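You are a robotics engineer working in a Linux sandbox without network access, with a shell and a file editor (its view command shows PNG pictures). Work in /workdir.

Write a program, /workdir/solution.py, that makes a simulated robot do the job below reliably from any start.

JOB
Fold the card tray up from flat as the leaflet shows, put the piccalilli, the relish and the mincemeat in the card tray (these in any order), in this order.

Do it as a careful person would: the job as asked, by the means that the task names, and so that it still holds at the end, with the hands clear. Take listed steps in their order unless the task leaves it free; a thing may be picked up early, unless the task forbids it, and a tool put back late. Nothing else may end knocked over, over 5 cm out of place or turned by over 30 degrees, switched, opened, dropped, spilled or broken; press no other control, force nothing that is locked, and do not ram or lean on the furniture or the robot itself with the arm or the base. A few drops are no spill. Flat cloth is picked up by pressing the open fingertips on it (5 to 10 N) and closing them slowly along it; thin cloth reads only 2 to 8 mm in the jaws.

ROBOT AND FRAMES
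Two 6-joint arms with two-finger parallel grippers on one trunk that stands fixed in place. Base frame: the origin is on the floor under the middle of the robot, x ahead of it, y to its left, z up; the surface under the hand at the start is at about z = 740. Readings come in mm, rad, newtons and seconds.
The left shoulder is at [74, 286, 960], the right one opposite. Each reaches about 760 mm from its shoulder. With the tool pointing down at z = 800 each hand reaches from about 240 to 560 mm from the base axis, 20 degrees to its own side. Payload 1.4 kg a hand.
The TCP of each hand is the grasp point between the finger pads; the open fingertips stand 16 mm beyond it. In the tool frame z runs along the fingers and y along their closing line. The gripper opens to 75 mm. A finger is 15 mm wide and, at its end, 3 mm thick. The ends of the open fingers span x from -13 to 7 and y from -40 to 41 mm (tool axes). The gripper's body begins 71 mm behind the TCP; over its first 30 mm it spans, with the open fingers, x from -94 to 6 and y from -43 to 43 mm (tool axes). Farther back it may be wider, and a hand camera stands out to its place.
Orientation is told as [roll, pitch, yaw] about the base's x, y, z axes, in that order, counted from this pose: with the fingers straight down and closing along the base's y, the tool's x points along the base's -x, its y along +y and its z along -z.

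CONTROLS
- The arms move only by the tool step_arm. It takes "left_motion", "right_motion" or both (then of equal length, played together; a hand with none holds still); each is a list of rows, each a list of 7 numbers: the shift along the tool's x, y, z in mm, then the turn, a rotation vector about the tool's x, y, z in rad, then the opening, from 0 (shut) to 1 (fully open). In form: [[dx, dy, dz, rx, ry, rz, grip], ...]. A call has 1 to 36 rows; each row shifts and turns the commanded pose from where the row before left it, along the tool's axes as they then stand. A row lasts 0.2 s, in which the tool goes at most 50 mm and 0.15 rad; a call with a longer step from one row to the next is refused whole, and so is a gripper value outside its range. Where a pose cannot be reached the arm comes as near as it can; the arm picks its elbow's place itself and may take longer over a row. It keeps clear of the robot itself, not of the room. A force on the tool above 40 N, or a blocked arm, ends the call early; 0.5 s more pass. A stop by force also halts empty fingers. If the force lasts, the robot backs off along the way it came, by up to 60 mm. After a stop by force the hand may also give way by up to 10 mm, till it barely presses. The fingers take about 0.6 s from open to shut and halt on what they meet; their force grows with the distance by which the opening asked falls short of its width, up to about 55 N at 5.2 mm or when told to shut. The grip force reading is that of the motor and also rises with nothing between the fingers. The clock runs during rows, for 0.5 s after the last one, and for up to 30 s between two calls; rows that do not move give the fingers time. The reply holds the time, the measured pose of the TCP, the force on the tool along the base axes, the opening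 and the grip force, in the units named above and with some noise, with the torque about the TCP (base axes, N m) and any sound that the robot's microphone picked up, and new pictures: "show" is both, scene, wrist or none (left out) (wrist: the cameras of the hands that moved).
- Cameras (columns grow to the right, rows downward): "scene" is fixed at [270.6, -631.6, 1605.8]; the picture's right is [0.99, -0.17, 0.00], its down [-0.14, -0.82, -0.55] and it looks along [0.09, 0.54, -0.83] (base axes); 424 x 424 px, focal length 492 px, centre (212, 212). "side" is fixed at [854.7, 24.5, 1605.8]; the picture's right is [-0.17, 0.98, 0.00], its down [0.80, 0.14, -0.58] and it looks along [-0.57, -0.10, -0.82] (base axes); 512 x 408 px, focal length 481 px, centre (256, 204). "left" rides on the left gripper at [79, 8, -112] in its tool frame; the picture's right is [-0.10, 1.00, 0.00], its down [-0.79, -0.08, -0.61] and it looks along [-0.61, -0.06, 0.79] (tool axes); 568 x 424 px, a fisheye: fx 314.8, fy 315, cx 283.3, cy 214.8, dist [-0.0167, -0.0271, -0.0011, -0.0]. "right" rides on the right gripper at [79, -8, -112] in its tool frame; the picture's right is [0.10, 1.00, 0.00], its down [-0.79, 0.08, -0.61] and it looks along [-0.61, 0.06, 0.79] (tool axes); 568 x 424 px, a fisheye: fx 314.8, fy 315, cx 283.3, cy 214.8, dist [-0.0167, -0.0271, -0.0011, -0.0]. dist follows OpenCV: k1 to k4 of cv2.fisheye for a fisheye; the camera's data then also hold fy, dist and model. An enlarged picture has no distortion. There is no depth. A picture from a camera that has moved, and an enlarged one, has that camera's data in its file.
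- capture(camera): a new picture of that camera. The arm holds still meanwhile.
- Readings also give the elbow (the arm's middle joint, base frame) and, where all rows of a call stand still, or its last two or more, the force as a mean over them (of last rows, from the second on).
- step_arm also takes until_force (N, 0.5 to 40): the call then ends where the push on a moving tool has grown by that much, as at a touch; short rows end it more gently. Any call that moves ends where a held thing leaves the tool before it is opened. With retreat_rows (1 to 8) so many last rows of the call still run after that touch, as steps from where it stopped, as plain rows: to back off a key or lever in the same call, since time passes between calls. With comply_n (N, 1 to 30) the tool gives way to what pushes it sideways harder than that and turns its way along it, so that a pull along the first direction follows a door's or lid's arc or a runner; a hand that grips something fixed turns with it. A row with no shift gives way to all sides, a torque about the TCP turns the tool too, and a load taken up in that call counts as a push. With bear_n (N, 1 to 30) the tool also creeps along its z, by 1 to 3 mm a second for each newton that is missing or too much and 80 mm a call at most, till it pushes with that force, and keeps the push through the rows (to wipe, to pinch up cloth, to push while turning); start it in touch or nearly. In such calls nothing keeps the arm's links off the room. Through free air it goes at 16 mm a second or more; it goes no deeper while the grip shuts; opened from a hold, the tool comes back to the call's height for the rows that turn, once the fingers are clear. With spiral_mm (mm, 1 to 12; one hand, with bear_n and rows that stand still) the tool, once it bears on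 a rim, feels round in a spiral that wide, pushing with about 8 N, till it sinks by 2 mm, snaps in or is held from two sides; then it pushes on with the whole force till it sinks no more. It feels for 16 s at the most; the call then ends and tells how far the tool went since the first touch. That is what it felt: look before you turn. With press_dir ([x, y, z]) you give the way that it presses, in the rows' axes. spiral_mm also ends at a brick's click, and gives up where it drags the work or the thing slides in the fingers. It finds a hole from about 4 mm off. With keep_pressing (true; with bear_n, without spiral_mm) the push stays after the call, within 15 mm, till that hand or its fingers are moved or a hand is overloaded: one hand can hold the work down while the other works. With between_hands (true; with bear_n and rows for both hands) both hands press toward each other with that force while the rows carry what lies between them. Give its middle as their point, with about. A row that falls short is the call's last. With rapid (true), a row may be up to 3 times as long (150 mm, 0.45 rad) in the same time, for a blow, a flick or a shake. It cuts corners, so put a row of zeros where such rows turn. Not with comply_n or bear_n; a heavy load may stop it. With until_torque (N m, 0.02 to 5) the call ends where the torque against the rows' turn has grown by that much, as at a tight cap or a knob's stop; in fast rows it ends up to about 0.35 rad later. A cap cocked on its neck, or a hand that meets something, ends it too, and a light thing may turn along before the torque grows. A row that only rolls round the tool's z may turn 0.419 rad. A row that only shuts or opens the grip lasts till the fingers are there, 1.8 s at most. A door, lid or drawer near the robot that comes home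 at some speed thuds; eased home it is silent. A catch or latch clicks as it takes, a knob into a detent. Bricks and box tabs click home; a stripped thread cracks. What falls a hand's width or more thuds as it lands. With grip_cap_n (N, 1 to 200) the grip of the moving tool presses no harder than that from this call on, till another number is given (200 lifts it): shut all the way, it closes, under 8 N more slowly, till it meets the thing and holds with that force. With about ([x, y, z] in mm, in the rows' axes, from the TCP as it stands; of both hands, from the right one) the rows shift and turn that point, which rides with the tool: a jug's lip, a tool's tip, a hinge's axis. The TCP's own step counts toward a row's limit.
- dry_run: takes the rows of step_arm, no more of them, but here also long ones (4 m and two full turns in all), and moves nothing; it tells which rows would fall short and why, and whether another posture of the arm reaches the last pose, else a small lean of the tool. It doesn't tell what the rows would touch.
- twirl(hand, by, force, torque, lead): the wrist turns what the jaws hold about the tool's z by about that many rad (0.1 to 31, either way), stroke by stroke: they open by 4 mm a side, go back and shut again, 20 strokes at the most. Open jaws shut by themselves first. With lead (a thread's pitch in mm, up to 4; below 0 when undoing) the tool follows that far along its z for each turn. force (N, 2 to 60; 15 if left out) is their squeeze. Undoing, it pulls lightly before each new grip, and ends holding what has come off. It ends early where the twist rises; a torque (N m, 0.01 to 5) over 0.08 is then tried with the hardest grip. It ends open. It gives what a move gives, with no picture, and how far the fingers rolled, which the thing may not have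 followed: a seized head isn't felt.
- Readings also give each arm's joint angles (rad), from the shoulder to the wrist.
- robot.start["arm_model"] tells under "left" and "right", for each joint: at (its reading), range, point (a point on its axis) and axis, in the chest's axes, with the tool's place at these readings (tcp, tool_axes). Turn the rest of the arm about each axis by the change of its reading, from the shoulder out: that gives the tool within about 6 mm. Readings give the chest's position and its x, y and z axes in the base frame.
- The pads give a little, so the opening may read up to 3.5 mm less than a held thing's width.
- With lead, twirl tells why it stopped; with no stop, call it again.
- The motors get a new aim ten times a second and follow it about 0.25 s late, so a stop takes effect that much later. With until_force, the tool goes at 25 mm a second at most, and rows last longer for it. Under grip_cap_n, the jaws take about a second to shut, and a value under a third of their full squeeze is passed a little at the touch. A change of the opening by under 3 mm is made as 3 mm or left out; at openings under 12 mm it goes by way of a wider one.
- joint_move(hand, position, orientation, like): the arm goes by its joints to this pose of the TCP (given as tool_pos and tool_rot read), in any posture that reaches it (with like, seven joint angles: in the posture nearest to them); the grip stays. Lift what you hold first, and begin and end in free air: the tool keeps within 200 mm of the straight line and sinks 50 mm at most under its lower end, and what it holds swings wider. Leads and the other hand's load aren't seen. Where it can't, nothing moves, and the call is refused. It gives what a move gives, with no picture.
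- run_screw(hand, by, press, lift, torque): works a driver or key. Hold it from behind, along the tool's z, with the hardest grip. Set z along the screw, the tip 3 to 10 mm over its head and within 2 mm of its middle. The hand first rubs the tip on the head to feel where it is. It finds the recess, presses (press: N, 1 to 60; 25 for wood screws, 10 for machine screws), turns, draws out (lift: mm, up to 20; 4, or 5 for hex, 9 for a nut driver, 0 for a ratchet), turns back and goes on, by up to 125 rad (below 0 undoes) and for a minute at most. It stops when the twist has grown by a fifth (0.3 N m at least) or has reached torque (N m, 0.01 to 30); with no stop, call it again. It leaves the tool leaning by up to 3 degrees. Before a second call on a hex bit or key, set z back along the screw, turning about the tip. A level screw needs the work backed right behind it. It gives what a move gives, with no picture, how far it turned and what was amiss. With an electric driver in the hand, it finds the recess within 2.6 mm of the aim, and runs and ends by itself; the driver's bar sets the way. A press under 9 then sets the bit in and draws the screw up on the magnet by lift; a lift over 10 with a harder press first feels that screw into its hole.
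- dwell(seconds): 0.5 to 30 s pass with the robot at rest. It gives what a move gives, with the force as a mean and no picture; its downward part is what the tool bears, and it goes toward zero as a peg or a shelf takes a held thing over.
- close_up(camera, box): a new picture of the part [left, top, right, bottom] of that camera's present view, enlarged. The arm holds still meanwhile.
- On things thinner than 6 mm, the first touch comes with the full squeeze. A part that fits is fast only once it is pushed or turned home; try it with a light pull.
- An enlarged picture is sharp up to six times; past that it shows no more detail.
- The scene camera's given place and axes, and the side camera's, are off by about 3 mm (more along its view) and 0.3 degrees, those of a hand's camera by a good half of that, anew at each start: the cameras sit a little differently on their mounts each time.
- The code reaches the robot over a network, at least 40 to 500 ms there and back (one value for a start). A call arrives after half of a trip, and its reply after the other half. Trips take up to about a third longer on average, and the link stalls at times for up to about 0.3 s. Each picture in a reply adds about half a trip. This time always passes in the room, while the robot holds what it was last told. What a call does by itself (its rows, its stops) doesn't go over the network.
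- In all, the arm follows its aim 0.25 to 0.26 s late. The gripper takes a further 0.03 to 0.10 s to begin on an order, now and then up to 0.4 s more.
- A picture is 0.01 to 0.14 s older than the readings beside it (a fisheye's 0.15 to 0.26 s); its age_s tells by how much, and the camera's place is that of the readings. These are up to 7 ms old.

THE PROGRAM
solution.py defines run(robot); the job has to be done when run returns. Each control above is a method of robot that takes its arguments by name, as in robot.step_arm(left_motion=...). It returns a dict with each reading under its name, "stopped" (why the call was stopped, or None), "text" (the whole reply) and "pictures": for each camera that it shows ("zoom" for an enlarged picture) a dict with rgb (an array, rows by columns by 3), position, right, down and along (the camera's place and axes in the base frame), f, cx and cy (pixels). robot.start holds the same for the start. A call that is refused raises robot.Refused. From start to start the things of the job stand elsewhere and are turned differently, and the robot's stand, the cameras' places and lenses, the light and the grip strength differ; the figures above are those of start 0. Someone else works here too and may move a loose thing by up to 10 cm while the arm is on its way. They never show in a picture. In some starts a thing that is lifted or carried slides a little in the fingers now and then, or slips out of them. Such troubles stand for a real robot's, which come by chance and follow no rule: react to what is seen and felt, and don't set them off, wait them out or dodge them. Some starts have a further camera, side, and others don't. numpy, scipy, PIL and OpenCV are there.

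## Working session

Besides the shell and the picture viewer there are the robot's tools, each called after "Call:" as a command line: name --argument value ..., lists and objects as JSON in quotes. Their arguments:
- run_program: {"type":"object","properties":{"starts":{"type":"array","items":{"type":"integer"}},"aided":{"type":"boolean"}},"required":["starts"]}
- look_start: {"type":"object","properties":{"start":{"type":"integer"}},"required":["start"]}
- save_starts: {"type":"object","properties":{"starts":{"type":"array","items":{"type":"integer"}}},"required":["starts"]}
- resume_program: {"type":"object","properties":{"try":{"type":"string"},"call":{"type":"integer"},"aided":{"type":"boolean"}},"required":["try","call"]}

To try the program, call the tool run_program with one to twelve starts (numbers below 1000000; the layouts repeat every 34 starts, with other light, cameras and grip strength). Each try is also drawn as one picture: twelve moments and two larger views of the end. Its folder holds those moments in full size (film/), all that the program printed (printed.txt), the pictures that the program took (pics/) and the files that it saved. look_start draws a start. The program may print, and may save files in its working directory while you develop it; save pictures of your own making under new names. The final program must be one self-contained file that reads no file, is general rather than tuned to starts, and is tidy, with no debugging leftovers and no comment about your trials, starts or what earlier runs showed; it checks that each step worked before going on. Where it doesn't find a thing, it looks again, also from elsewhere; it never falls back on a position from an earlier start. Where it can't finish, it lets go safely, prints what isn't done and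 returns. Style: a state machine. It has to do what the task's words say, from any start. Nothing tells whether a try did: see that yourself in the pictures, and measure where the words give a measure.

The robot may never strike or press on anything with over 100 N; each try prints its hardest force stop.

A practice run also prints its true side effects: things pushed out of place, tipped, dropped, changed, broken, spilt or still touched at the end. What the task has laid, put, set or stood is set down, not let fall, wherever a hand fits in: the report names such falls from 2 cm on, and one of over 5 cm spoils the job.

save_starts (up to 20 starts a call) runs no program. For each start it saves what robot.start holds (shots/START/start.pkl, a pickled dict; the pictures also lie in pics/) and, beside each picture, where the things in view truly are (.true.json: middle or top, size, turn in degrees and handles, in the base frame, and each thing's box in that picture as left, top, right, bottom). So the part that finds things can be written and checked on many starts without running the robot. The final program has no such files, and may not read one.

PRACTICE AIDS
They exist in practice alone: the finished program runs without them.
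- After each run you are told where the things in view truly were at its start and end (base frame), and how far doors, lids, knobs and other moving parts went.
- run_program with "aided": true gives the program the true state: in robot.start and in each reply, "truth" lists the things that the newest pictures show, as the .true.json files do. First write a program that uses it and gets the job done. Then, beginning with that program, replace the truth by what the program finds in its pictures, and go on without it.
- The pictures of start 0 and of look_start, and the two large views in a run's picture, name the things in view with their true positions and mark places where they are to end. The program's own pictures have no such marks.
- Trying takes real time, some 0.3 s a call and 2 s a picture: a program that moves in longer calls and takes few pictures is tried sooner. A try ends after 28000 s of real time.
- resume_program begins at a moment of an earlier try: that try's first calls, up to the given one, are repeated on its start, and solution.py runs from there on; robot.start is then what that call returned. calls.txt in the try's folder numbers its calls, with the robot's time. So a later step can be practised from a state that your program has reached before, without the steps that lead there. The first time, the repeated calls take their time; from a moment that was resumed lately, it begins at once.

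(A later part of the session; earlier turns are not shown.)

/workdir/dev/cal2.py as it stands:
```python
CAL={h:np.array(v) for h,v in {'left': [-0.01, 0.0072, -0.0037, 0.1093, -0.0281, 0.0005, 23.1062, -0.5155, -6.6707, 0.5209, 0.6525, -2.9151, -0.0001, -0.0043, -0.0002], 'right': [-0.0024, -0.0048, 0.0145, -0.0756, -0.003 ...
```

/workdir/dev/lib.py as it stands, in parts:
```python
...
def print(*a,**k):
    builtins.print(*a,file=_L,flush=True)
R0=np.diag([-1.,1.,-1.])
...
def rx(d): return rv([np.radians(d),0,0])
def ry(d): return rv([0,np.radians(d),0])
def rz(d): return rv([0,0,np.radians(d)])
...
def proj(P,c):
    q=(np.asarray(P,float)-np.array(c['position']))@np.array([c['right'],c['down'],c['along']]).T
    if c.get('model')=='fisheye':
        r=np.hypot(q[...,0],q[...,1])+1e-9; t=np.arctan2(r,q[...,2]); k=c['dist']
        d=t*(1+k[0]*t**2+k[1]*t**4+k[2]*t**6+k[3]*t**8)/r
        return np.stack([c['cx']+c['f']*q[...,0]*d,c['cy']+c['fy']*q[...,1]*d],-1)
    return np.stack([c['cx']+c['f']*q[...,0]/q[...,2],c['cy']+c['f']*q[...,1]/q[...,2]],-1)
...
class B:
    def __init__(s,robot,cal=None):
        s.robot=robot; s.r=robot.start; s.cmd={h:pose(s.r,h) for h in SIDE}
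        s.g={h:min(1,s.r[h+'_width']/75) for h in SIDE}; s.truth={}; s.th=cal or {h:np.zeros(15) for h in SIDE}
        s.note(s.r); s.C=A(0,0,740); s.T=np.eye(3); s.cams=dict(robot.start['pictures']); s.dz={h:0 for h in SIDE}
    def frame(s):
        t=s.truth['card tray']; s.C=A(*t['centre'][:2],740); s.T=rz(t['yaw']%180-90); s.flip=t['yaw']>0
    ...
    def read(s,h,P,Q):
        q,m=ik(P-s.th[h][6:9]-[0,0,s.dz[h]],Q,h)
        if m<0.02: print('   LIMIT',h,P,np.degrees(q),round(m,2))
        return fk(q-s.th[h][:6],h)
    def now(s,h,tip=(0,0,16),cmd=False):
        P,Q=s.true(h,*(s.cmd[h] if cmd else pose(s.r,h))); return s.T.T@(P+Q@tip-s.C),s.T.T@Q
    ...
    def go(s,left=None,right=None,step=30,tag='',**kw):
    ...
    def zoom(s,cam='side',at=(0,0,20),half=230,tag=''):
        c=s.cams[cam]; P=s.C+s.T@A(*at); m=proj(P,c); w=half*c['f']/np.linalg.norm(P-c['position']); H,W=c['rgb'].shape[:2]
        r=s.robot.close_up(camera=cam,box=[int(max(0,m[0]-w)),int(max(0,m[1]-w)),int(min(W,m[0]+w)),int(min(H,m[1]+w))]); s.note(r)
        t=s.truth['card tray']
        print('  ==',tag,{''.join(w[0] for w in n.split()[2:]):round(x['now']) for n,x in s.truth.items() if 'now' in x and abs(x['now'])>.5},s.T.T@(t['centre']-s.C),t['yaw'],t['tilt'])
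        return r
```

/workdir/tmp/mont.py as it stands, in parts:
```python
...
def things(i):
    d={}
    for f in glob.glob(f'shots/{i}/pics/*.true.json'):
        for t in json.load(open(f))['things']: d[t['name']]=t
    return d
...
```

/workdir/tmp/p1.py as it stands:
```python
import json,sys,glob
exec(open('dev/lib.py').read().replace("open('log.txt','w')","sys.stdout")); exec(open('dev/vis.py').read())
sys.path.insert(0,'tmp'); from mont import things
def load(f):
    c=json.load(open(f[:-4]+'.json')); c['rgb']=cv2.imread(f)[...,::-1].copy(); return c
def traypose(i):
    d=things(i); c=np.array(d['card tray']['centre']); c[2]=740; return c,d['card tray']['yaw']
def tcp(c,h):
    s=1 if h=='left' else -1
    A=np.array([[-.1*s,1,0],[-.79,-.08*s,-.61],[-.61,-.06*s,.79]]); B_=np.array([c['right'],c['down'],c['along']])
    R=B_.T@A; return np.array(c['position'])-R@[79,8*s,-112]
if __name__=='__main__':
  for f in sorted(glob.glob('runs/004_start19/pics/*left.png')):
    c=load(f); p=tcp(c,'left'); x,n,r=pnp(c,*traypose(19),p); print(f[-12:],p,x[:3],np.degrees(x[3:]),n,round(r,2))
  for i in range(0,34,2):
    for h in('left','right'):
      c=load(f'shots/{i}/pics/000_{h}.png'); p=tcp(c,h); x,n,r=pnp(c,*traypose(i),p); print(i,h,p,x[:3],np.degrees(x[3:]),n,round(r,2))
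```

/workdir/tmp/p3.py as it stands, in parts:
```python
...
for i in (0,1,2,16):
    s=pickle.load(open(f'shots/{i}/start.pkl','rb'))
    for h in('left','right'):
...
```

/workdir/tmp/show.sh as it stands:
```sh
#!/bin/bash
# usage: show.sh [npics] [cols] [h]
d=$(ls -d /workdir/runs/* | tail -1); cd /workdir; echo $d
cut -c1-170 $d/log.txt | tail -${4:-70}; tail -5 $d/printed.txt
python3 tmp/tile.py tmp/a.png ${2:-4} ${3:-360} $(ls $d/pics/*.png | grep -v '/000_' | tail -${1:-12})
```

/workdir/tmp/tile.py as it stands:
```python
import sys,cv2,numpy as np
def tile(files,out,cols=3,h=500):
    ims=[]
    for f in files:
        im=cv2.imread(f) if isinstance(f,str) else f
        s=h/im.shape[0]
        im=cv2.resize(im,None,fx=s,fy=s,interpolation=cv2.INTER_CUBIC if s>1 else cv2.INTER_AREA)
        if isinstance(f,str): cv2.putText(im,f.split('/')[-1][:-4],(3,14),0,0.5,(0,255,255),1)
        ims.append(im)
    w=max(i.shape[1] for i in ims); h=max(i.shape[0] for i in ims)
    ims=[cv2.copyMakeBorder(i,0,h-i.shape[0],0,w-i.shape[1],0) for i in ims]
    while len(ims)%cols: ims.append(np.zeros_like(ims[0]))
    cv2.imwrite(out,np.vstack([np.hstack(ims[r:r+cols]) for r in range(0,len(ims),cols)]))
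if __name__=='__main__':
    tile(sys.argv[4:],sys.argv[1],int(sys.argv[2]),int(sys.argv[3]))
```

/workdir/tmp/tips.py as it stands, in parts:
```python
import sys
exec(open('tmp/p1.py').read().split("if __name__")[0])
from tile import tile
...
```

Call:
run_program --starts '[16]' --aided true

```text
start 16: the program ran to its end; ended at 67 s after 31 calls; force stops 0; side effects: fete tray is still touched; fete tray front is still touched; picture: runs/010_start16/film.png
truly, at the start (base frame, mm): card tray middle [423.0, -80.0, 741.0], turned -88.0 degrees; piccalilli middle [611.0, 129.0, 775.0], turned -23.0 degrees; card tray inside top [427.0, -80.0, 743.0], turned -88.0 degrees; relish middle [663.0, -196.0, 775.0], turned 135.0 degrees; mincemeat middle [625.0, 16.0, 775.0], turned 20.0 degrees; card tray right front ear middle [349.0, -217.0, 741.0], turned to 0.0 degrees (shut 90.0, open 0.0); card tray right outer wall middle [428.0, -217.0, 741.0], turned to 0.0 degrees (shut 90.0, open 0.0); card tray right wall top middle [429.0, -244.0, 741.0], turned to -0.0 degrees (shut 90.0, open 0.0); card tray front wall middle [342.0, -83.0, 741.0], turned to -0.0 degrees (shut 90.0, open 0.0); card tray right inner wall middle [431.0, -271.0, 741.0], turned to -0.0 degrees (shut 90.0, open 0.0); card tray right back ear middle [507.0, -211.0, 741.0], turned to -0.0 degrees (shut 90.0, open 0.0); card tray back wall middle [503.0, -76.0, 741.0], turned to -0.0 degrees (shut 90.0, open 0.0); card tray left front ear middle [338.0, 51.0, 741.0], turned to -0.0 degrees (shut 90.0, open 0.0); card tray left outer wall middle [417.0, 58.0, 741.0], turned to 0.0 degrees (shut 90.0, open 0.0); card tray left wall top middle [416.0, 85.0,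 741.0], turned to -0.0 degrees (shut 90.0, open 0.0); card tray left inner wall middle [415.0, 112.0, 741.0], turned to -0.0 degrees (shut 90.0, open 0.0)
truly, at the end (base frame, mm): card tray middle [416.0, -73.0, 742.0], turned -90.0 degrees; piccalilli middle [611.0, 129.0, 775.0], turned -23.0 degrees; card tray inside top [420.0, -73.0, 743.0], turned -90.0 degrees; relish middle [663.0, -196.0, 775.0], turned 135.0 degrees; mincemeat middle [625.0, 16.0, 775.0], turned 20.0 degrees; card tray right outer wall middle [416.0, -211.0, 742.0], turned to 0.0 degrees (shut 90.0, open 0.0); card tray left front ear middle [338.0, 62.0, 742.0], turned to 0.4 degrees (shut 90.0, open 0.0); card tray front wall middle [336.0, -73.0, 741.0], turned to -0.1 degrees (shut 90.0, open 0.0); card tray right back ear middle [495.0, -208.0, 742.0], turned to 0.0 degrees (shut 90.0, open 0.0); card tray back wall middle [497.0, -74.0, 742.0], turned to 0.0 degrees (shut 90.0, open 0.0); card tray right wall top middle [415.0, -238.0, 742.0], turned to -0.0 degrees (shut 90.0, open 0.0); card tray right inner wall middle [415.0, -265.0, 742.0], turned to -0.0 degrees (shut 90.0, open 0.0); card tray right front ear middle [336.0, -207.0, 742.0], turned to 0.5 degrees (shut 90.0, open 0.0); card tray left outer wall middle [417.0, 64.0, 742.0], turned to 0.0 degrees (shut 90.0, open 0.0); card tray left wall top middle [418.0, 92.0, 742.0], turned to -0.0 degrees (shut 90.0, open 0.0); card tray left inner wall middle [418.0, 118.0, 742.0], turned to -0.0 degrees (shut 90.0, open 0.0)
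truly, parts that move: card tray right front ear turns from 90 (shut) to 0 (open) degrees: 0 at the start, 0 to 0.5 on the way, 0.5 at the end; card tray right outer wall turns from 90 (shut) to 0 (open) degrees: 0 at the start, 0 to 0 on the way, 0 at the end; card tray right wall top turns from 90 (shut) to 0 (open) degrees: -0 at the start, -0 to -0 on the way, -0 at the end; card tray front wall turns from 90 (shut) to 0 (open) degrees: -0 at the start, -0.1 to 1.3 on the way, -0.1 at the end; card tray right inner wall turns from 90 (shut) to 0 (open) degrees: -0 at the start, -0 to -0 on the way, -0 at the end; card tray right back ear turns from 90 (shut) to 0 (open) degrees: -0 at the start, -0 to -0 on the way, 0 at the end; card tray back wall turns from 90 (shut) to 0 (open) degrees: -0 at the start, -0 to -0 on the way, 0 at the end; card tray left front ear turns from 90 (shut) to 0 (open) degrees: -0 at the start, -0 to 0.4 on the way, 0.4 at the end
```

```bash
/workdir/tmp/show.sh 12 4 300
```

```text
/workdir/runs/010_start16
 l p [-100.9  230.1  152. ] e [-0.9  0.1  2. ] ea 0.2 F [0.  0.3 2.8] w 75.0 
 r p [  1.3  -1.  150.9] e [ 1.3 -1.   0.9] ea 0.6 F [-7.1 -3.9 -1.6] w 0.0 
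touch r p [0.7 0.  3.5] e [0.7 0.  5.5] ea 0.3 F [ 2.2  0.1 10.9] w 0.0 
 r p [-19.6   5.    2.9] e [30.4  5.   4.9] ea 6.7 F [ 8.2 -1.  14.5] w 0.0 
  ==  {} [-12.9   3.5   1. ] -88.0 0
 r p [-19.6   3.6  30.1] e [-0.  -1.5 -2.9] ea 0.4 F [ 1.2 -0.3 -3.4] w 0.0 
  ==  {} [-12.9   3.5   1. ] -88.0 0
touch r p [ 34.  -69.8   3.1] e [-1.   0.2  8.1] ea 0.9 F [-3.7 -6.1 18.1] w 0.0 
 l p [-97.3  74.1 -17.5] e [-7.3  4.1 -2.5] ea 1.7 F [-7.8  5.9  5.3] w 0.0 
  ==  {} [2.  0.9 1. ] -89.0 0
top30 l p [-90.8  69.7  13.8] e [-3.2 -0.3 -2.7] ea 0.7 F [-1.2  2.7 -2.3] w 0.0 
  ==  {'fw': 1} [6.1 2.8 1. ] -90.0 0
 l p [-90.   71.6   3.3] e [-1.8  1.6  9. ] ea 1.1 F [-15.    6.2  29.3] w 0.0 
  ==  {} [6.1 2.8 2. ] -90.0 0
top60 l p [-78.   71.5  27.2] e [-0.6  1.5 -1.3] ea 0.4 F [-2.7  1.6 -0.8] w 0.0 
  ==  {} [6.1 2.8 1. ] -90.0 0
 l p [-88.4  73.5   3.4] e [-0.3  3.5  9.1] ea 1.9 F [-14.4   5.5  29.3] w 0.0 
  ==  {} [6.1 2.8 2. ] -90.0 0
top90 l p [-61.5  71.   33.5] e [-0.   1.   0.5] ea 0.5 F [-4.4  4.   0.8] w 0.0 
  ==  {} [6.1 2.8 1. ] -90.0 0
 l p [-88.2  72.7   3.4] e [-0.1  2.7  9.1] ea 1.4 F [-13.9   4.7  28.9] w 0.0 
  ==  {} [6.1 3.8 2. ] -90.0 0
top120 l p [-44.6  72.1  29.2] e [-0.2  2.1  0.6] ea 0.5 F [-5.7  4.6  2. ] w 0.0 
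  ==  {} [6.1 3.8 1. ] -90.0 0
 l p [-88.9  73.3   3.2] e [-0.8  3.3  8.9] ea 1.6 F [-14.4   4.8  29.4] w 0.0 
  ==  {} [6.1 3.8 2. ] -90.0 0
top150 l p [-30.1  72.   16.8] e [0.3 2.  0.3] ea 0.4 F [-7.8  5.   1.4] w 0.0 
  ==  {} [6.1 3.8 1. ] -90.0 0
 l p [-88.5  73.3   3.6] e [-0.4  3.3  9.3] ea 1.7 F [-14.5   5.7  29.9] w 0.0 
  ==  {} [6.1 3.8 2. ] -90.0 0
  ==  {} [6.1 3.8 2. ] -90.0 0
```

View /workdir/tmp/a.png

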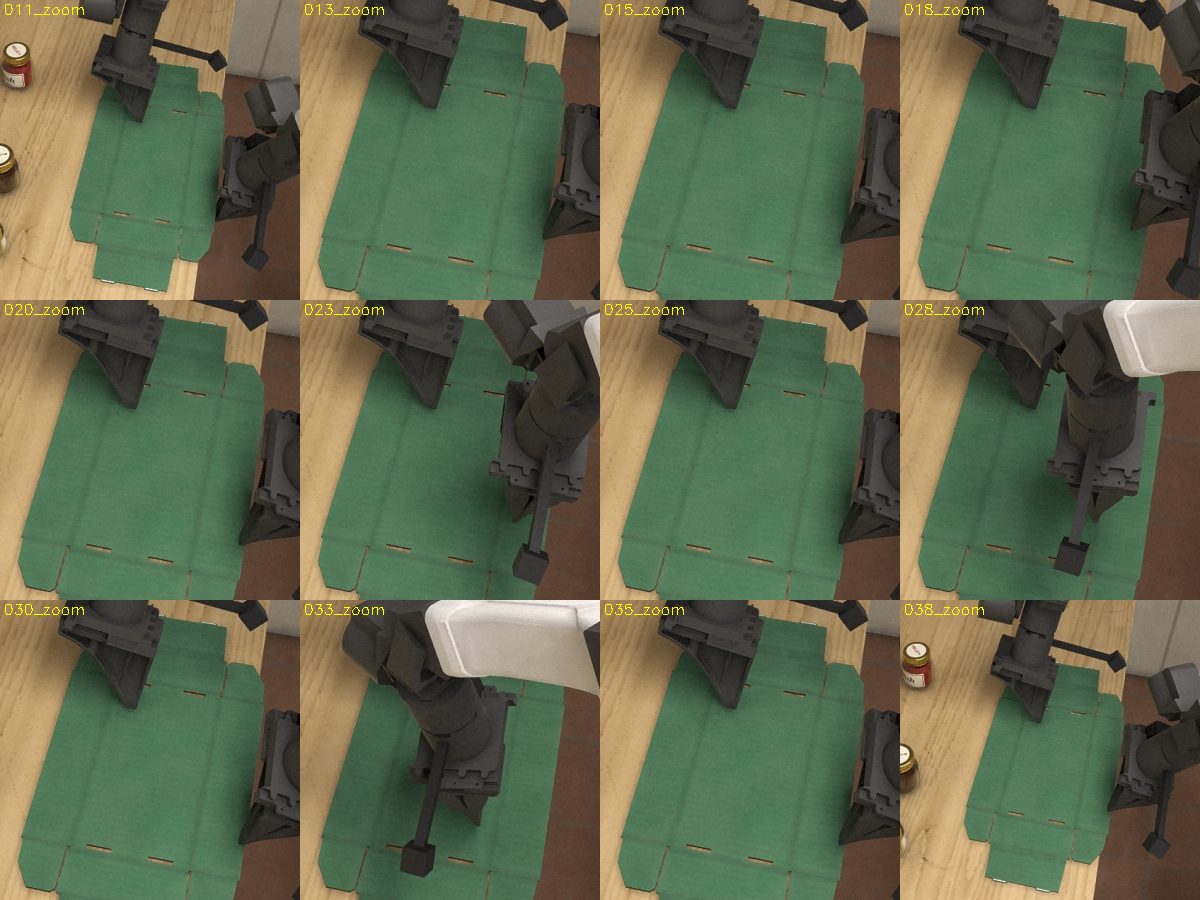

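```bash
cd /workdir
cat > tmp/top.py <<'E'
import sys
exec(open('tmp/p1.py').read().split("if __name__")[0])
from tile import tile
ims=[]
for i in range(34):
    s=pickle.load(open(f'shots/{i}/start.pkl','rb')); d=things(i)
    X,Y=np.meshgrid(np.arange(800,120,-3.),np.arange(560,-480,-3.),indexing='ij'); P=np.stack([X,Y,X*0+740],-1)
    best=None
    for n in('scene','side'):
        c=s['pictures'][n]; m=proj(P,c).astype(np.float32); o=cv2.remap(c['rgb'][...,::-1],m[...,0],m[...,1],cv2.INTER_LINEAR)
        f=o.astype(float); sc=ndi.gaussian_filter(f.max(2)-f.min(2),2)
        if best is None: best,bs=o,sc
        else: best=np.where((sc>bs)[...,None],o,best)
    best=np.ascontiguousarray(best)
    for x in(200,300,400,500,600): cv2.line(best,(0,(800-x)//3),(347,(800-x)//3),(255,0,0) if x==300 else (120,120,120))
    cv2.putText(best,str(i),(3,16),0,.6,(0,255,255),2); ims.append(best)
    if 'leaflet' in d: print(i,d['leaflet'])
tile(ims,'tmp/a.png',6,227)
E
python3 tmp/top.py
```

```text
(no output)
```

View /workdir/tmp/a.png

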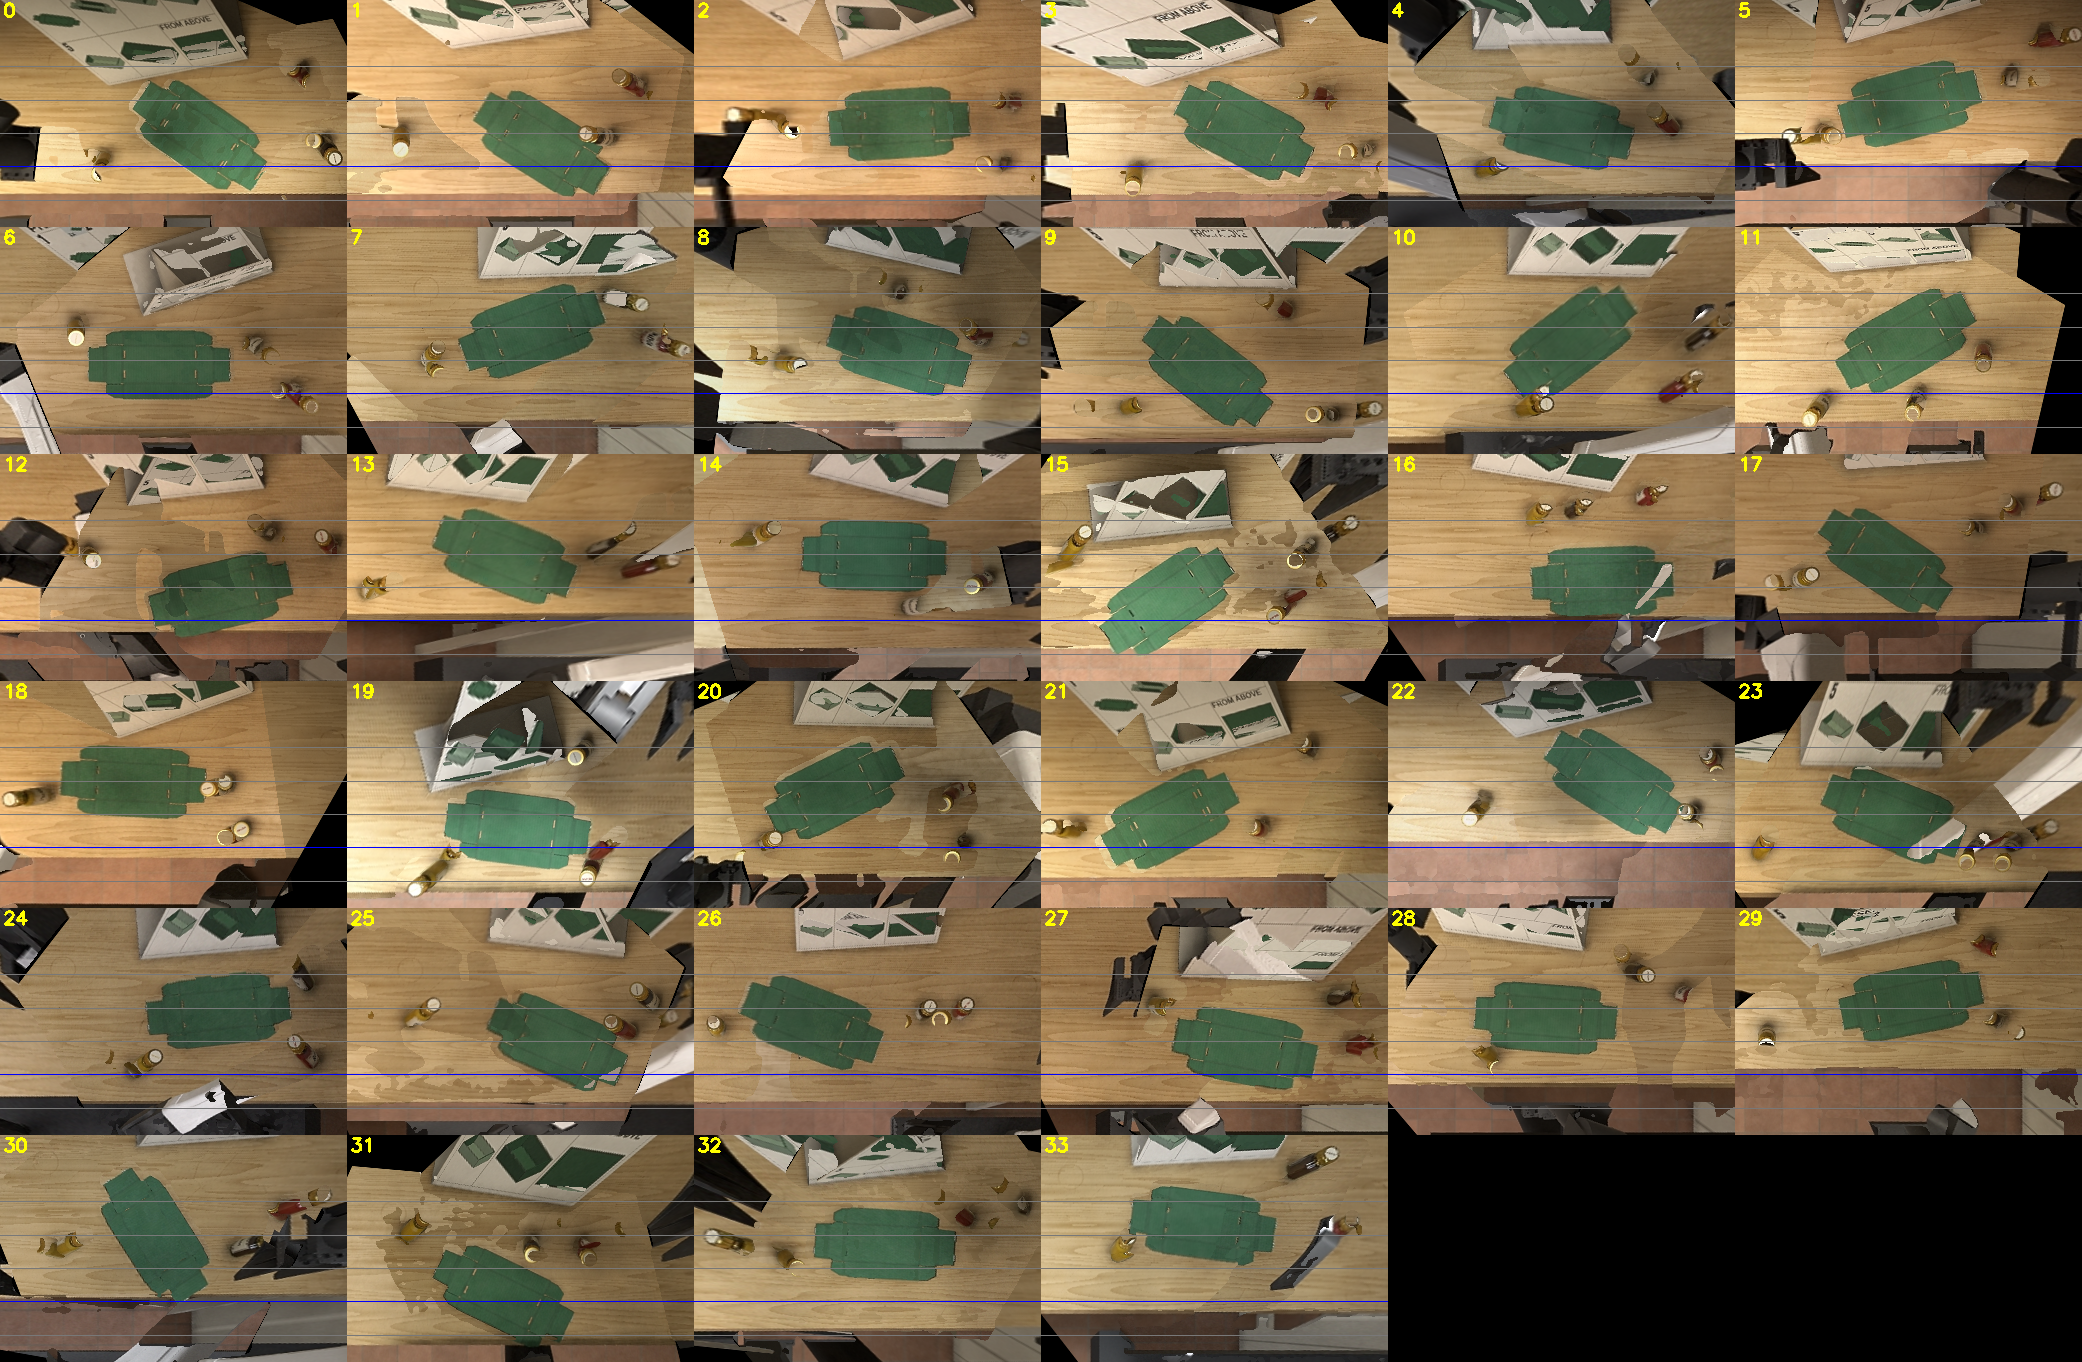

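```bash
cd /workdir
cat >> dev/lib.py <<'E'
def touch(b,h,x,y,R,g,tip,z0,depth=9):
    b.go(**{h:[((x,y,z0+40),R,g,1,tip),((x,y,z0+8),R,g,3,tip),((x,y,z0-depth),R,g,6,tip)]},tag='touch')
    return b.now(h,tip)[0][2]
def cs(a): return np.cos(np.radians(a)),np.sin(np.radians(a))
def ang(b,n):
    if b.flip: n=' '.join({'front':'back','back':'front','left':'right','right':'left'}.get(w,w) for w in n.split())
    return b.truth['card tray '+n]['now']
E
cat > dev/e6.py <<'E'
def run(robot):
    b=B(robot,CAL); b.frame(); b.dz={'left':3,'right':3}
    RH=rx(25)@R0; RL=rx(-15)@ry(-3)@rz(-90)@R0; g=.4; tip=(0,-15,16); Y=45
    b.go(left=[((-112,Y,120),RL,g,1,tip)],right=[((20,-40,120),RH,0)])
    touch(b,'right',20,-40,RH,0,(0,0,16),3,12)
    z=touch(b,'left',-113,Y,RL,g,tip,0,10); b.dz['left']+=-z-.7
    cam='side'
    for top in (25,45,65,90,120,150):
        a0=ang(b,'front wall'); d=min(20,48.5*cs(a0)[1])
        def at(a,pre): c,s=cs(a); return ((-56.5-48.5*c+pre,Y,48.5*s-d-pre*.15*min(1,s/max(c,.1))),RL,g,1,tip)
        b.go(left=[((-113,Y,max(0,48.5*cs(a0)[1]-d)-1),RL,g,3,tip)])
        if d<8:
            b.go(left=[((-105+28,Y,-1),RL,g,8,tip)],tag='pre'); b.zoom(cam,(-60,0,20),130)
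            for a in (top/2,top):
                b.go(left=[at(x,28) for x in np.linspace(a0,a,8)],tag=f'a{a}'); b.zoom(cam,(-60,0,20),130); a0=a
            b.go(left=[at(top,-3)+(),at(top,-25)])
        else:
            def at(a): c,s=cs(a); return ((-56.5-32*c-2*s,Y,max(1,32*s+1.5)),RL,.7,1,(0,-26,16))
            b.go(left=[at(x) for x in np.arange(max(0,a0-35),top+9,8)],tag=f'a{top}'); b.zoom(cam,(-60,0,20),130)
            b.go(left=[at(x) for x in np.arange(top,20,-15)])
        b.go(left=[((-120,Y,30),RL,g,3,tip)]); b.zoom(cam,(-60,0,20),130,'released')
    robot.dwell(seconds=25); b.zoom(cam,(-60,0,20),130)
E
cat dev/lib.py dev/cal2.py dev/e6.py > solution.py
```

```text
(no output)
```

Call:
run_program --starts '[2]' --aided true

```text
start 2: the program ran to its end; ended at 119 s after 65 calls; force stops 0; side effects: fete tray is still touched; picture: runs/011_start2/film.png
truly, at the start (base frame, mm): card tray middle [433.0, -54.0, 741.0], turned 94.0 degrees; piccalilli middle [446.0, 307.0, 775.0], turned -116.0 degrees; card tray inside top [429.0, -54.0, 743.0], turned 94.0 degrees; relish middle [494.0, -391.0, 775.0], turned -99.0 degrees; mincemeat middle [315.0, -364.0, 775.0], turned -59.0 degrees; card tray right back ear middle [345.0, 75.0, 741.0], turned to -0.0 degrees (shut 90.0, open 0.0); card tray back wall middle [353.0, -60.0, 741.0], turned to -0.0 degrees (shut 90.0, open 0.0); card tray right outer wall middle [424.0, 83.0, 741.0], turned to 0.0 degrees (shut 90.0, open 0.0); card tray right wall top middle [422.0, 110.0, 741.0], turned to -0.0 degrees (shut 90.0, open 0.0); card tray right inner wall middle [420.0, 137.0, 741.0], turned to -0.0 degrees (shut 90.0, open 0.0); card tray left back ear middle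 [363.0, -194.0, 741.0], turned to 0.0 degrees (shut 90.0, open 0.0); card tray left inner wall middle [446.0, -245.0, 741.0], turned to -0.0 degrees (shut 90.0, open 0.0); card tray right front ear middle [503.0, 85.0, 741.0], turned to 0.0 degrees (shut 90.0, open 0.0); card tray left wall top middle [445.0, -219.0, 741.0], turned to -0.0 degrees (shut 90.0, open 0.0); card tray left outer wall middle [443.0, -191.0, 741.0], turned to 0.0 degrees (shut 90.0, open 0.0); card tray front wall middle [514.0, -49.0, 741.0], turned to -0.0 degrees (shut 90.0, open 0.0)
truly, at the end (base frame, mm): card tray middle [434.0, -53.0, 741.0], turned 94.0 degrees; piccalilli middle [446.0, 307.0, 775.0], turned -116.0 degrees; card tray inside top [430.0, -53.0, 743.0], turned 94.0 degrees; relish middle [494.0, -391.0, 775.0], turned -99.0 degrees; mincemeat middle [315.0, -364.0, 775.0], turned -59.0 degrees; card tray back wall middle [353.0, -58.0, 741.0], turned to -0.0 degrees (shut 90.0, open 0.0); card tray front wall middle [514.0, -48.0, 742.0], turned to 0.0 degrees (shut 90.0, open 0.0); card tray left outer wall middle [443.0, -190.0, 742.0], turned to 0.0 degrees (shut 90.0, open 0.0); card tray right back ear middle [346.0, 76.0, 742.0], turned to 0.1 degrees (shut 90.0, open 0.0); card tray left front ear middle [522.0, -182.0, 742.0], turned to 0.0 degrees (shut 90.0, open 0.0); card tray left wall top middle [445.0, -218.0, 742.0], turned to -0.0 degrees (shut 90.0, open 0.0); card tray left back ear middle [364.0, -193.0, 742.0], turned to 0.1 degrees (shut 90.0, open 0.0); card tray right outer wall middle [425.0, 84.0, 742.0], turned to 0.0 degrees (shut 90.0, open 0.0); card tray left inner wall middle [446.0, -244.0, 742.0], turned to -0.0 degrees (shut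 90.0, open 0.0); card tray right wall top middle [423.0, 111.0, 742.0], turned to -0.0 degrees (shut 90.0, open 0.0); card tray right inner wall middle [421.0, 138.0, 742.0], turned to -0.0 degrees (shut 90.0, open 0.0)
truly, parts that move: card tray right back ear turns from 90 (shut) to 0 (open) degrees: -0 at the start, -0 to 0.1 on the way, 0.1 at the end; card tray back wall turns from 90 (shut) to 0 (open) degrees: -0 at the start, -0 to -0 on the way, -0 at the end; card tray right outer wall turns from 90 (shut) to 0 (open) degrees: 0 at the start, 0 to 0 on the way, 0 at the end; card tray right wall top turns from 90 (shut) to 0 (open) degrees: -0 at the start, -0 to -0 on the way, -0 at the end; card tray right inner wall turns from 90 (shut) to 0 (open) degrees: -0 at the start, -0 to -0 on the way, -0 at the end; card tray left back ear turns from 90 (shut) to 0 (open) degrees: 0 at the start, 0 to 0.1 on the way, 0.1 at the end; card tray left inner wall turns from 90 (shut) to 0 (open) degrees: -0 at the start, -0 to -0 on the way, -0 at the end; card tray right front ear turns from 90 (shut) to 0 (open) degrees: 0 at the start, 0 to 0 on the way, 0 at the end
```

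```bash
/workdir/tmp/show.sh 18 6 230
```

```text
/workdir/runs/011_start2
 l p [-111.5   45.9  121.3] e [0.5 0.9 1.3] ea 0.8 F [-1.5  2.2  0.9] w 30.0 
 r p [ 18.8 -41.3 120.6] e [-1.2 -1.3  0.6] ea 0.7 F [-6.  -1.4 -0.7] w 0.0 
touch r p [ 18.1 -38.6  -0.3] e [-1.9  1.4  8.7] ea 1.3 F [-2.4 -3.4 11.5] w 0.0 
touch l p [-111.8   47.1   -0.7] e [1.2 2.1 9.3] ea 1.1 F [-3.2  2.  25.5] w 29.8 
 l p [-111.3   46.6    1.6] e [1.7 1.6 2.6] ea 1.1 F [-1.8 -0.5  8.3] w 30.0 
pre l p [-97.3  48.1   4.3] e [-20.3   3.1   5.3] ea 5.0 F [-7.9  2.6  9.1] w 29.5 
  ==  {} [0. 0. 1.] 94.0 0
a12.5 l p [-77.7  44.3   8. ] e [-1.8 -0.7 -1.6] ea 0.6 F [ 1.  -0.7 -3.5] w 30.0 
  ==  {} [0. 0. 1.] 94.0 0
a25 l p [-74.3  44.6  16.7] e [-1.8 -0.4 -1.9] ea 0.5 F [-0.5 -0.5 -2.7] w 30.0 
  ==  {} [0. 0. 1.] 94.0 0
 l p [-126.4   46.    21.8] e [-0.9  1.  -0.5] ea 0.5 F [ 3.3 -5.  -0.8] w 30.0 
 l p [-120.3   44.6   28.8] e [-0.3 -0.4 -1.2] ea 0.4 F [-1.2  1.  -1.8] w 30.0 
  == released {} [0. 0. 1.] 94.0 0
 l p [-114.6   45.9    2.2] e [-1.6  0.9  3.2] ea 0.4 F [-5.   4.3  6.1] w 30.0 
pre l p [-100.7   47.5    4.2] e [-23.7   2.5   5.2] ea 5.7 F [-8.8  2.  13.5] w 29.5 
  ==  {} [0. 0. 1.] 94.0 0
a22.5 l p [-74.4  43.7  15.4] e [-1.1 -1.3 -1.4] ea 0.6 F [-1.   0.1 -3.2] w 30.0 
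  ==  {} [ 1.  -0.1  1. ] 94.0 0
a45 l p [-64.1  45.4  28.4] e [-1.3  0.4 -1.7] ea 0.5 F [-1.3  0.4 -2.5] w 30.0 
  ==  {} [ 1.  -0.1  1. ] 94.0 0
 l p [-117.    45.9   36.5] e [-1.3  0.9 -1.6] ea 0.4 F [ 3.7 -4.  -3.1] w 30.0 
 l p [-119.7   44.3   30.8] e [ 0.3 -0.7  0.8] ea 0.3 F [0.7 0.5 2.5] w 30.0 
  == released {} [ 1.  -0.1  1. ] 94.0 0
 l p [-114.7   45.9    2. ] e [-1.7  0.9  3. ] ea 0.4 F [-4.7  4.1  9.5] w 29.8 
pre l p [-98.8  46.9   4.4] e [-21.8   1.9   5.4] ea 5.4 F [-8.2  3.1 12.7] w 29.5 
  ==  {} [ 1.  -0.1  1. ] 94.0 0
a32.5 l p [-70.7  44.1  22. ] e [-1.3 -0.9 -1.4] ea 0.6 F [ 3.  -4.6 -1.6] w 30.0 
  ==  {} [ 1.  -0.1  1. ] 94.0 0
a65 l p [-48.3  44.3  40.3] e [ 0.7 -0.7  0.5] ea 0.7 F [-4.3  4.2  0.8] w 30.0 
  ==  {} [ 1.  -0.1  1. ] 94.0 0
 l p [-103.2   46.2   46.4] e [-1.2  1.2 -1.3] ea 0.4 F [ 4.  -5.  -2.8] w 30.0 
 l p [-120.3   45.1   30.8] e [-0.3  0.1  0.8] ea 0.2 F [ 1.5 -2.3  0.7] w 30.0 
  == released {} [ 1.  -0.1  1. ] 94.0 0
 l p [-115.1   45.3    2.1] e [-2.1  0.3  3.1] ea 0.4 F [-5.1  5.6  9.9] w 29.8 
pre l p [-104.    47.5    4.7] e [-27.    2.5   5.7] ea 6.7 F [-9.9  4.4 14.3] w 29.2 
  ==  {} [ 1.  -0.1  1. ] 94.0 0
a45.0 l p [-62.8  43.5  29.2] e [-0.1 -1.5 -0.9] ea 0.5 F [-3.1  2.5 -0.5] w 30.0 
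  ==  {} [ 1.  -0.1  1. ] 94.0 0
a90 l p [-28.9  43.2  45. ] e [-0.4 -1.8  0.7] ea 0.4 F [-4.8  4.7 -0.3] w 30.0 
  ==  {} [ 1.  -0.1  1. ] 94.0 0
 l p [-81.7  45.3  49.5] e [-0.2  0.3 -2.7] ea 0.3 F [ 4.3 -5.1 -1.5] w 30.0 
 l p [-120.6   45.9   28.9] e [-0.6  0.9 -1.1] ea 0.4 F [ 2.2 -3.4 -1.1] w 30.0 
  == released {} [ 1.  -0.1  1. ] 94.0 0
 l p [-114.5   45.5    1.5] e [-1.5  0.5  2.5] ea 0.3 F [-5.5  5.5 11.3] w 29.8 
pre l p [-103.8   47.2    4.7] e [-26.8   2.2   5.7] ea 6.8 F [-9.8  3.3 13.3] w 29.2 
  ==  {} [ 1.  -0.1  1. ] 94.0 0
a60.0 l p [-52.5  44.   37.9] e [ 0.2 -1.   0.1] ea 0.5 F [-3.9  4.2  1.1] w 30.0 
  ==  {} [ 1.  -0.1  1. ] 94.0 0
a120 l p [-3.5 44.9 37.7] e [ 0.8 -0.1 -0.1] ea 0.6 F [-5.3  4.7  0.5] w 30.0 
  ==  {} [ 1.  -0.1  1. ] 94.0 0
 l p [-57.9  46.1  43.8] e [-0.6  1.1 -2. ] ea 0.6 F [ 5.9 -4.4 -1.5] w 30.0 
 l p [-121.8   46.1   28.5] e [-1.8  1.1 -1.5] ea 0.6 F [ 3.3 -5.  -2. ] w 30.0 
  == released {} [ 1.  -0.1  1. ] 94.0 0
 l p [-114.8   45.8    1.7] e [-1.8  0.8  2.7] ea 0.3 F [-5.3  5.8 10.4] w 29.8 
pre l p [-105.3   48.1    4.4] e [-28.3   3.1   5.4] ea 6.7 F [-10.4   2.6  14.8] w 29.2 
  ==  {} [ 1.  -0.1  1. ] 94.0 0
a75.0 l p [-40.8  43.   42.1] e [ 0.3 -2.  -0.6] ea 0.5 F [-4.8  5.5  0.3] w 30.0 
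  ==  {} [1.1 0.9 1. ] 94.0 0
a150 l p [15.1 44.2 19.7] e [ 1.6 -0.8 -0.4] ea 0.5 F [-7.3  5.5  1.9] w 30.0 
  ==  {} [1.1 0.9 1. ] 94.0 0
 l p [-40.2  45.1  25.6] e [-0.8  0.1 -2.4] ea 0.5 F [ 5.7 -3.9 -2.3] w 30.0 
 l p [-120.9   46.    27.6] e [-0.9  1.  -2.4] ea 0.4 F [ 4.2 -4.6 -2.9] w 30.0 
  == released {} [1.1 0.9 1. ] 94.0 0
  ==  {} [1.1 0.9 1. ] 94.0 0
```

View /workdir/tmp/a.png

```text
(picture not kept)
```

```bash
cd /workdir
cat > dev/e6.py <<'E'
def run(robot):
    b=B(robot,CAL); b.frame(); b.dz={'left':3,'right':5}
    RH=rx(25)@R0; RL=rx(-10)@ry(-12)@rz(-90)@R0; g=.9; tip=(0,-37.5*g,16); Y=55
    b.go(left=[((-112,Y,120),RL,g,1,tip)],right=[((30,-50,120),RH,0)])
    touch(b,'right',30,-50,RH,0,(0,0,16),3,12)
    z=touch(b,'left',-112,Y,RL,g,tip,0,7); b.dz['left']+=-z-.5
    cam='side'
    for top in (25,45,65,90,120,150):
        a0=ang(b,'front wall'); d=min(20,48.5*cs(a0)[1])
        def at(a,pre): c,s=cs(a); return ((-56.5-48.5*c+pre,Y,48.5*s-d-pre*.15*min(1,s/max(c,.1))),RL,g,1,tip)
        b.go(left=[((-112,Y,max(0,48.5*cs(a0)[1]-d)-1),RL,g,3,tip)])
        if d<8:
            if top>70: break
            b.go(left=[((-105+28,Y,-1),RL,g,8,tip)],tag='pre')
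            for a in (top/2,top):
                b.go(left=[at(x,28) for x in np.linspace(a0,a,8)],tag=f'a{a}'); b.zoom(cam,(-60,0,20),130); a0=a
            b.go(left=[at(top,-3),at(top,-25)])
        else:
            def at(a): c,s=cs(a); return ((-56.5-32*c-2*s,Y,max(1,32*s+1.5)),RL,.7,1,(0,-26,16))
            b.go(left=[at(x) for x in np.arange(max(0,a0-35),top+9,8)],tag=f'a{top}'); b.zoom(cam,(-60,0,20),130)
            b.go(left=[at(x) for x in np.arange(top,20,-15)])
        b.go(left=[((-120,Y,30),RL,g,3,tip)]); b.zoom(cam,(-60,0,20),130,'released')
    robot.dwell(seconds=25); b.zoom(cam,(-60,0,20),130)
E
cat dev/lib.py dev/cal2.py dev/e6.py > solution.py; sed -i 's/cut -c1-170 $d\/log.txt/grep -v "^ [lr] p" $d\/log.txt | cut -c1-170/' tmp/show.sh
```

```text
(no output)
```

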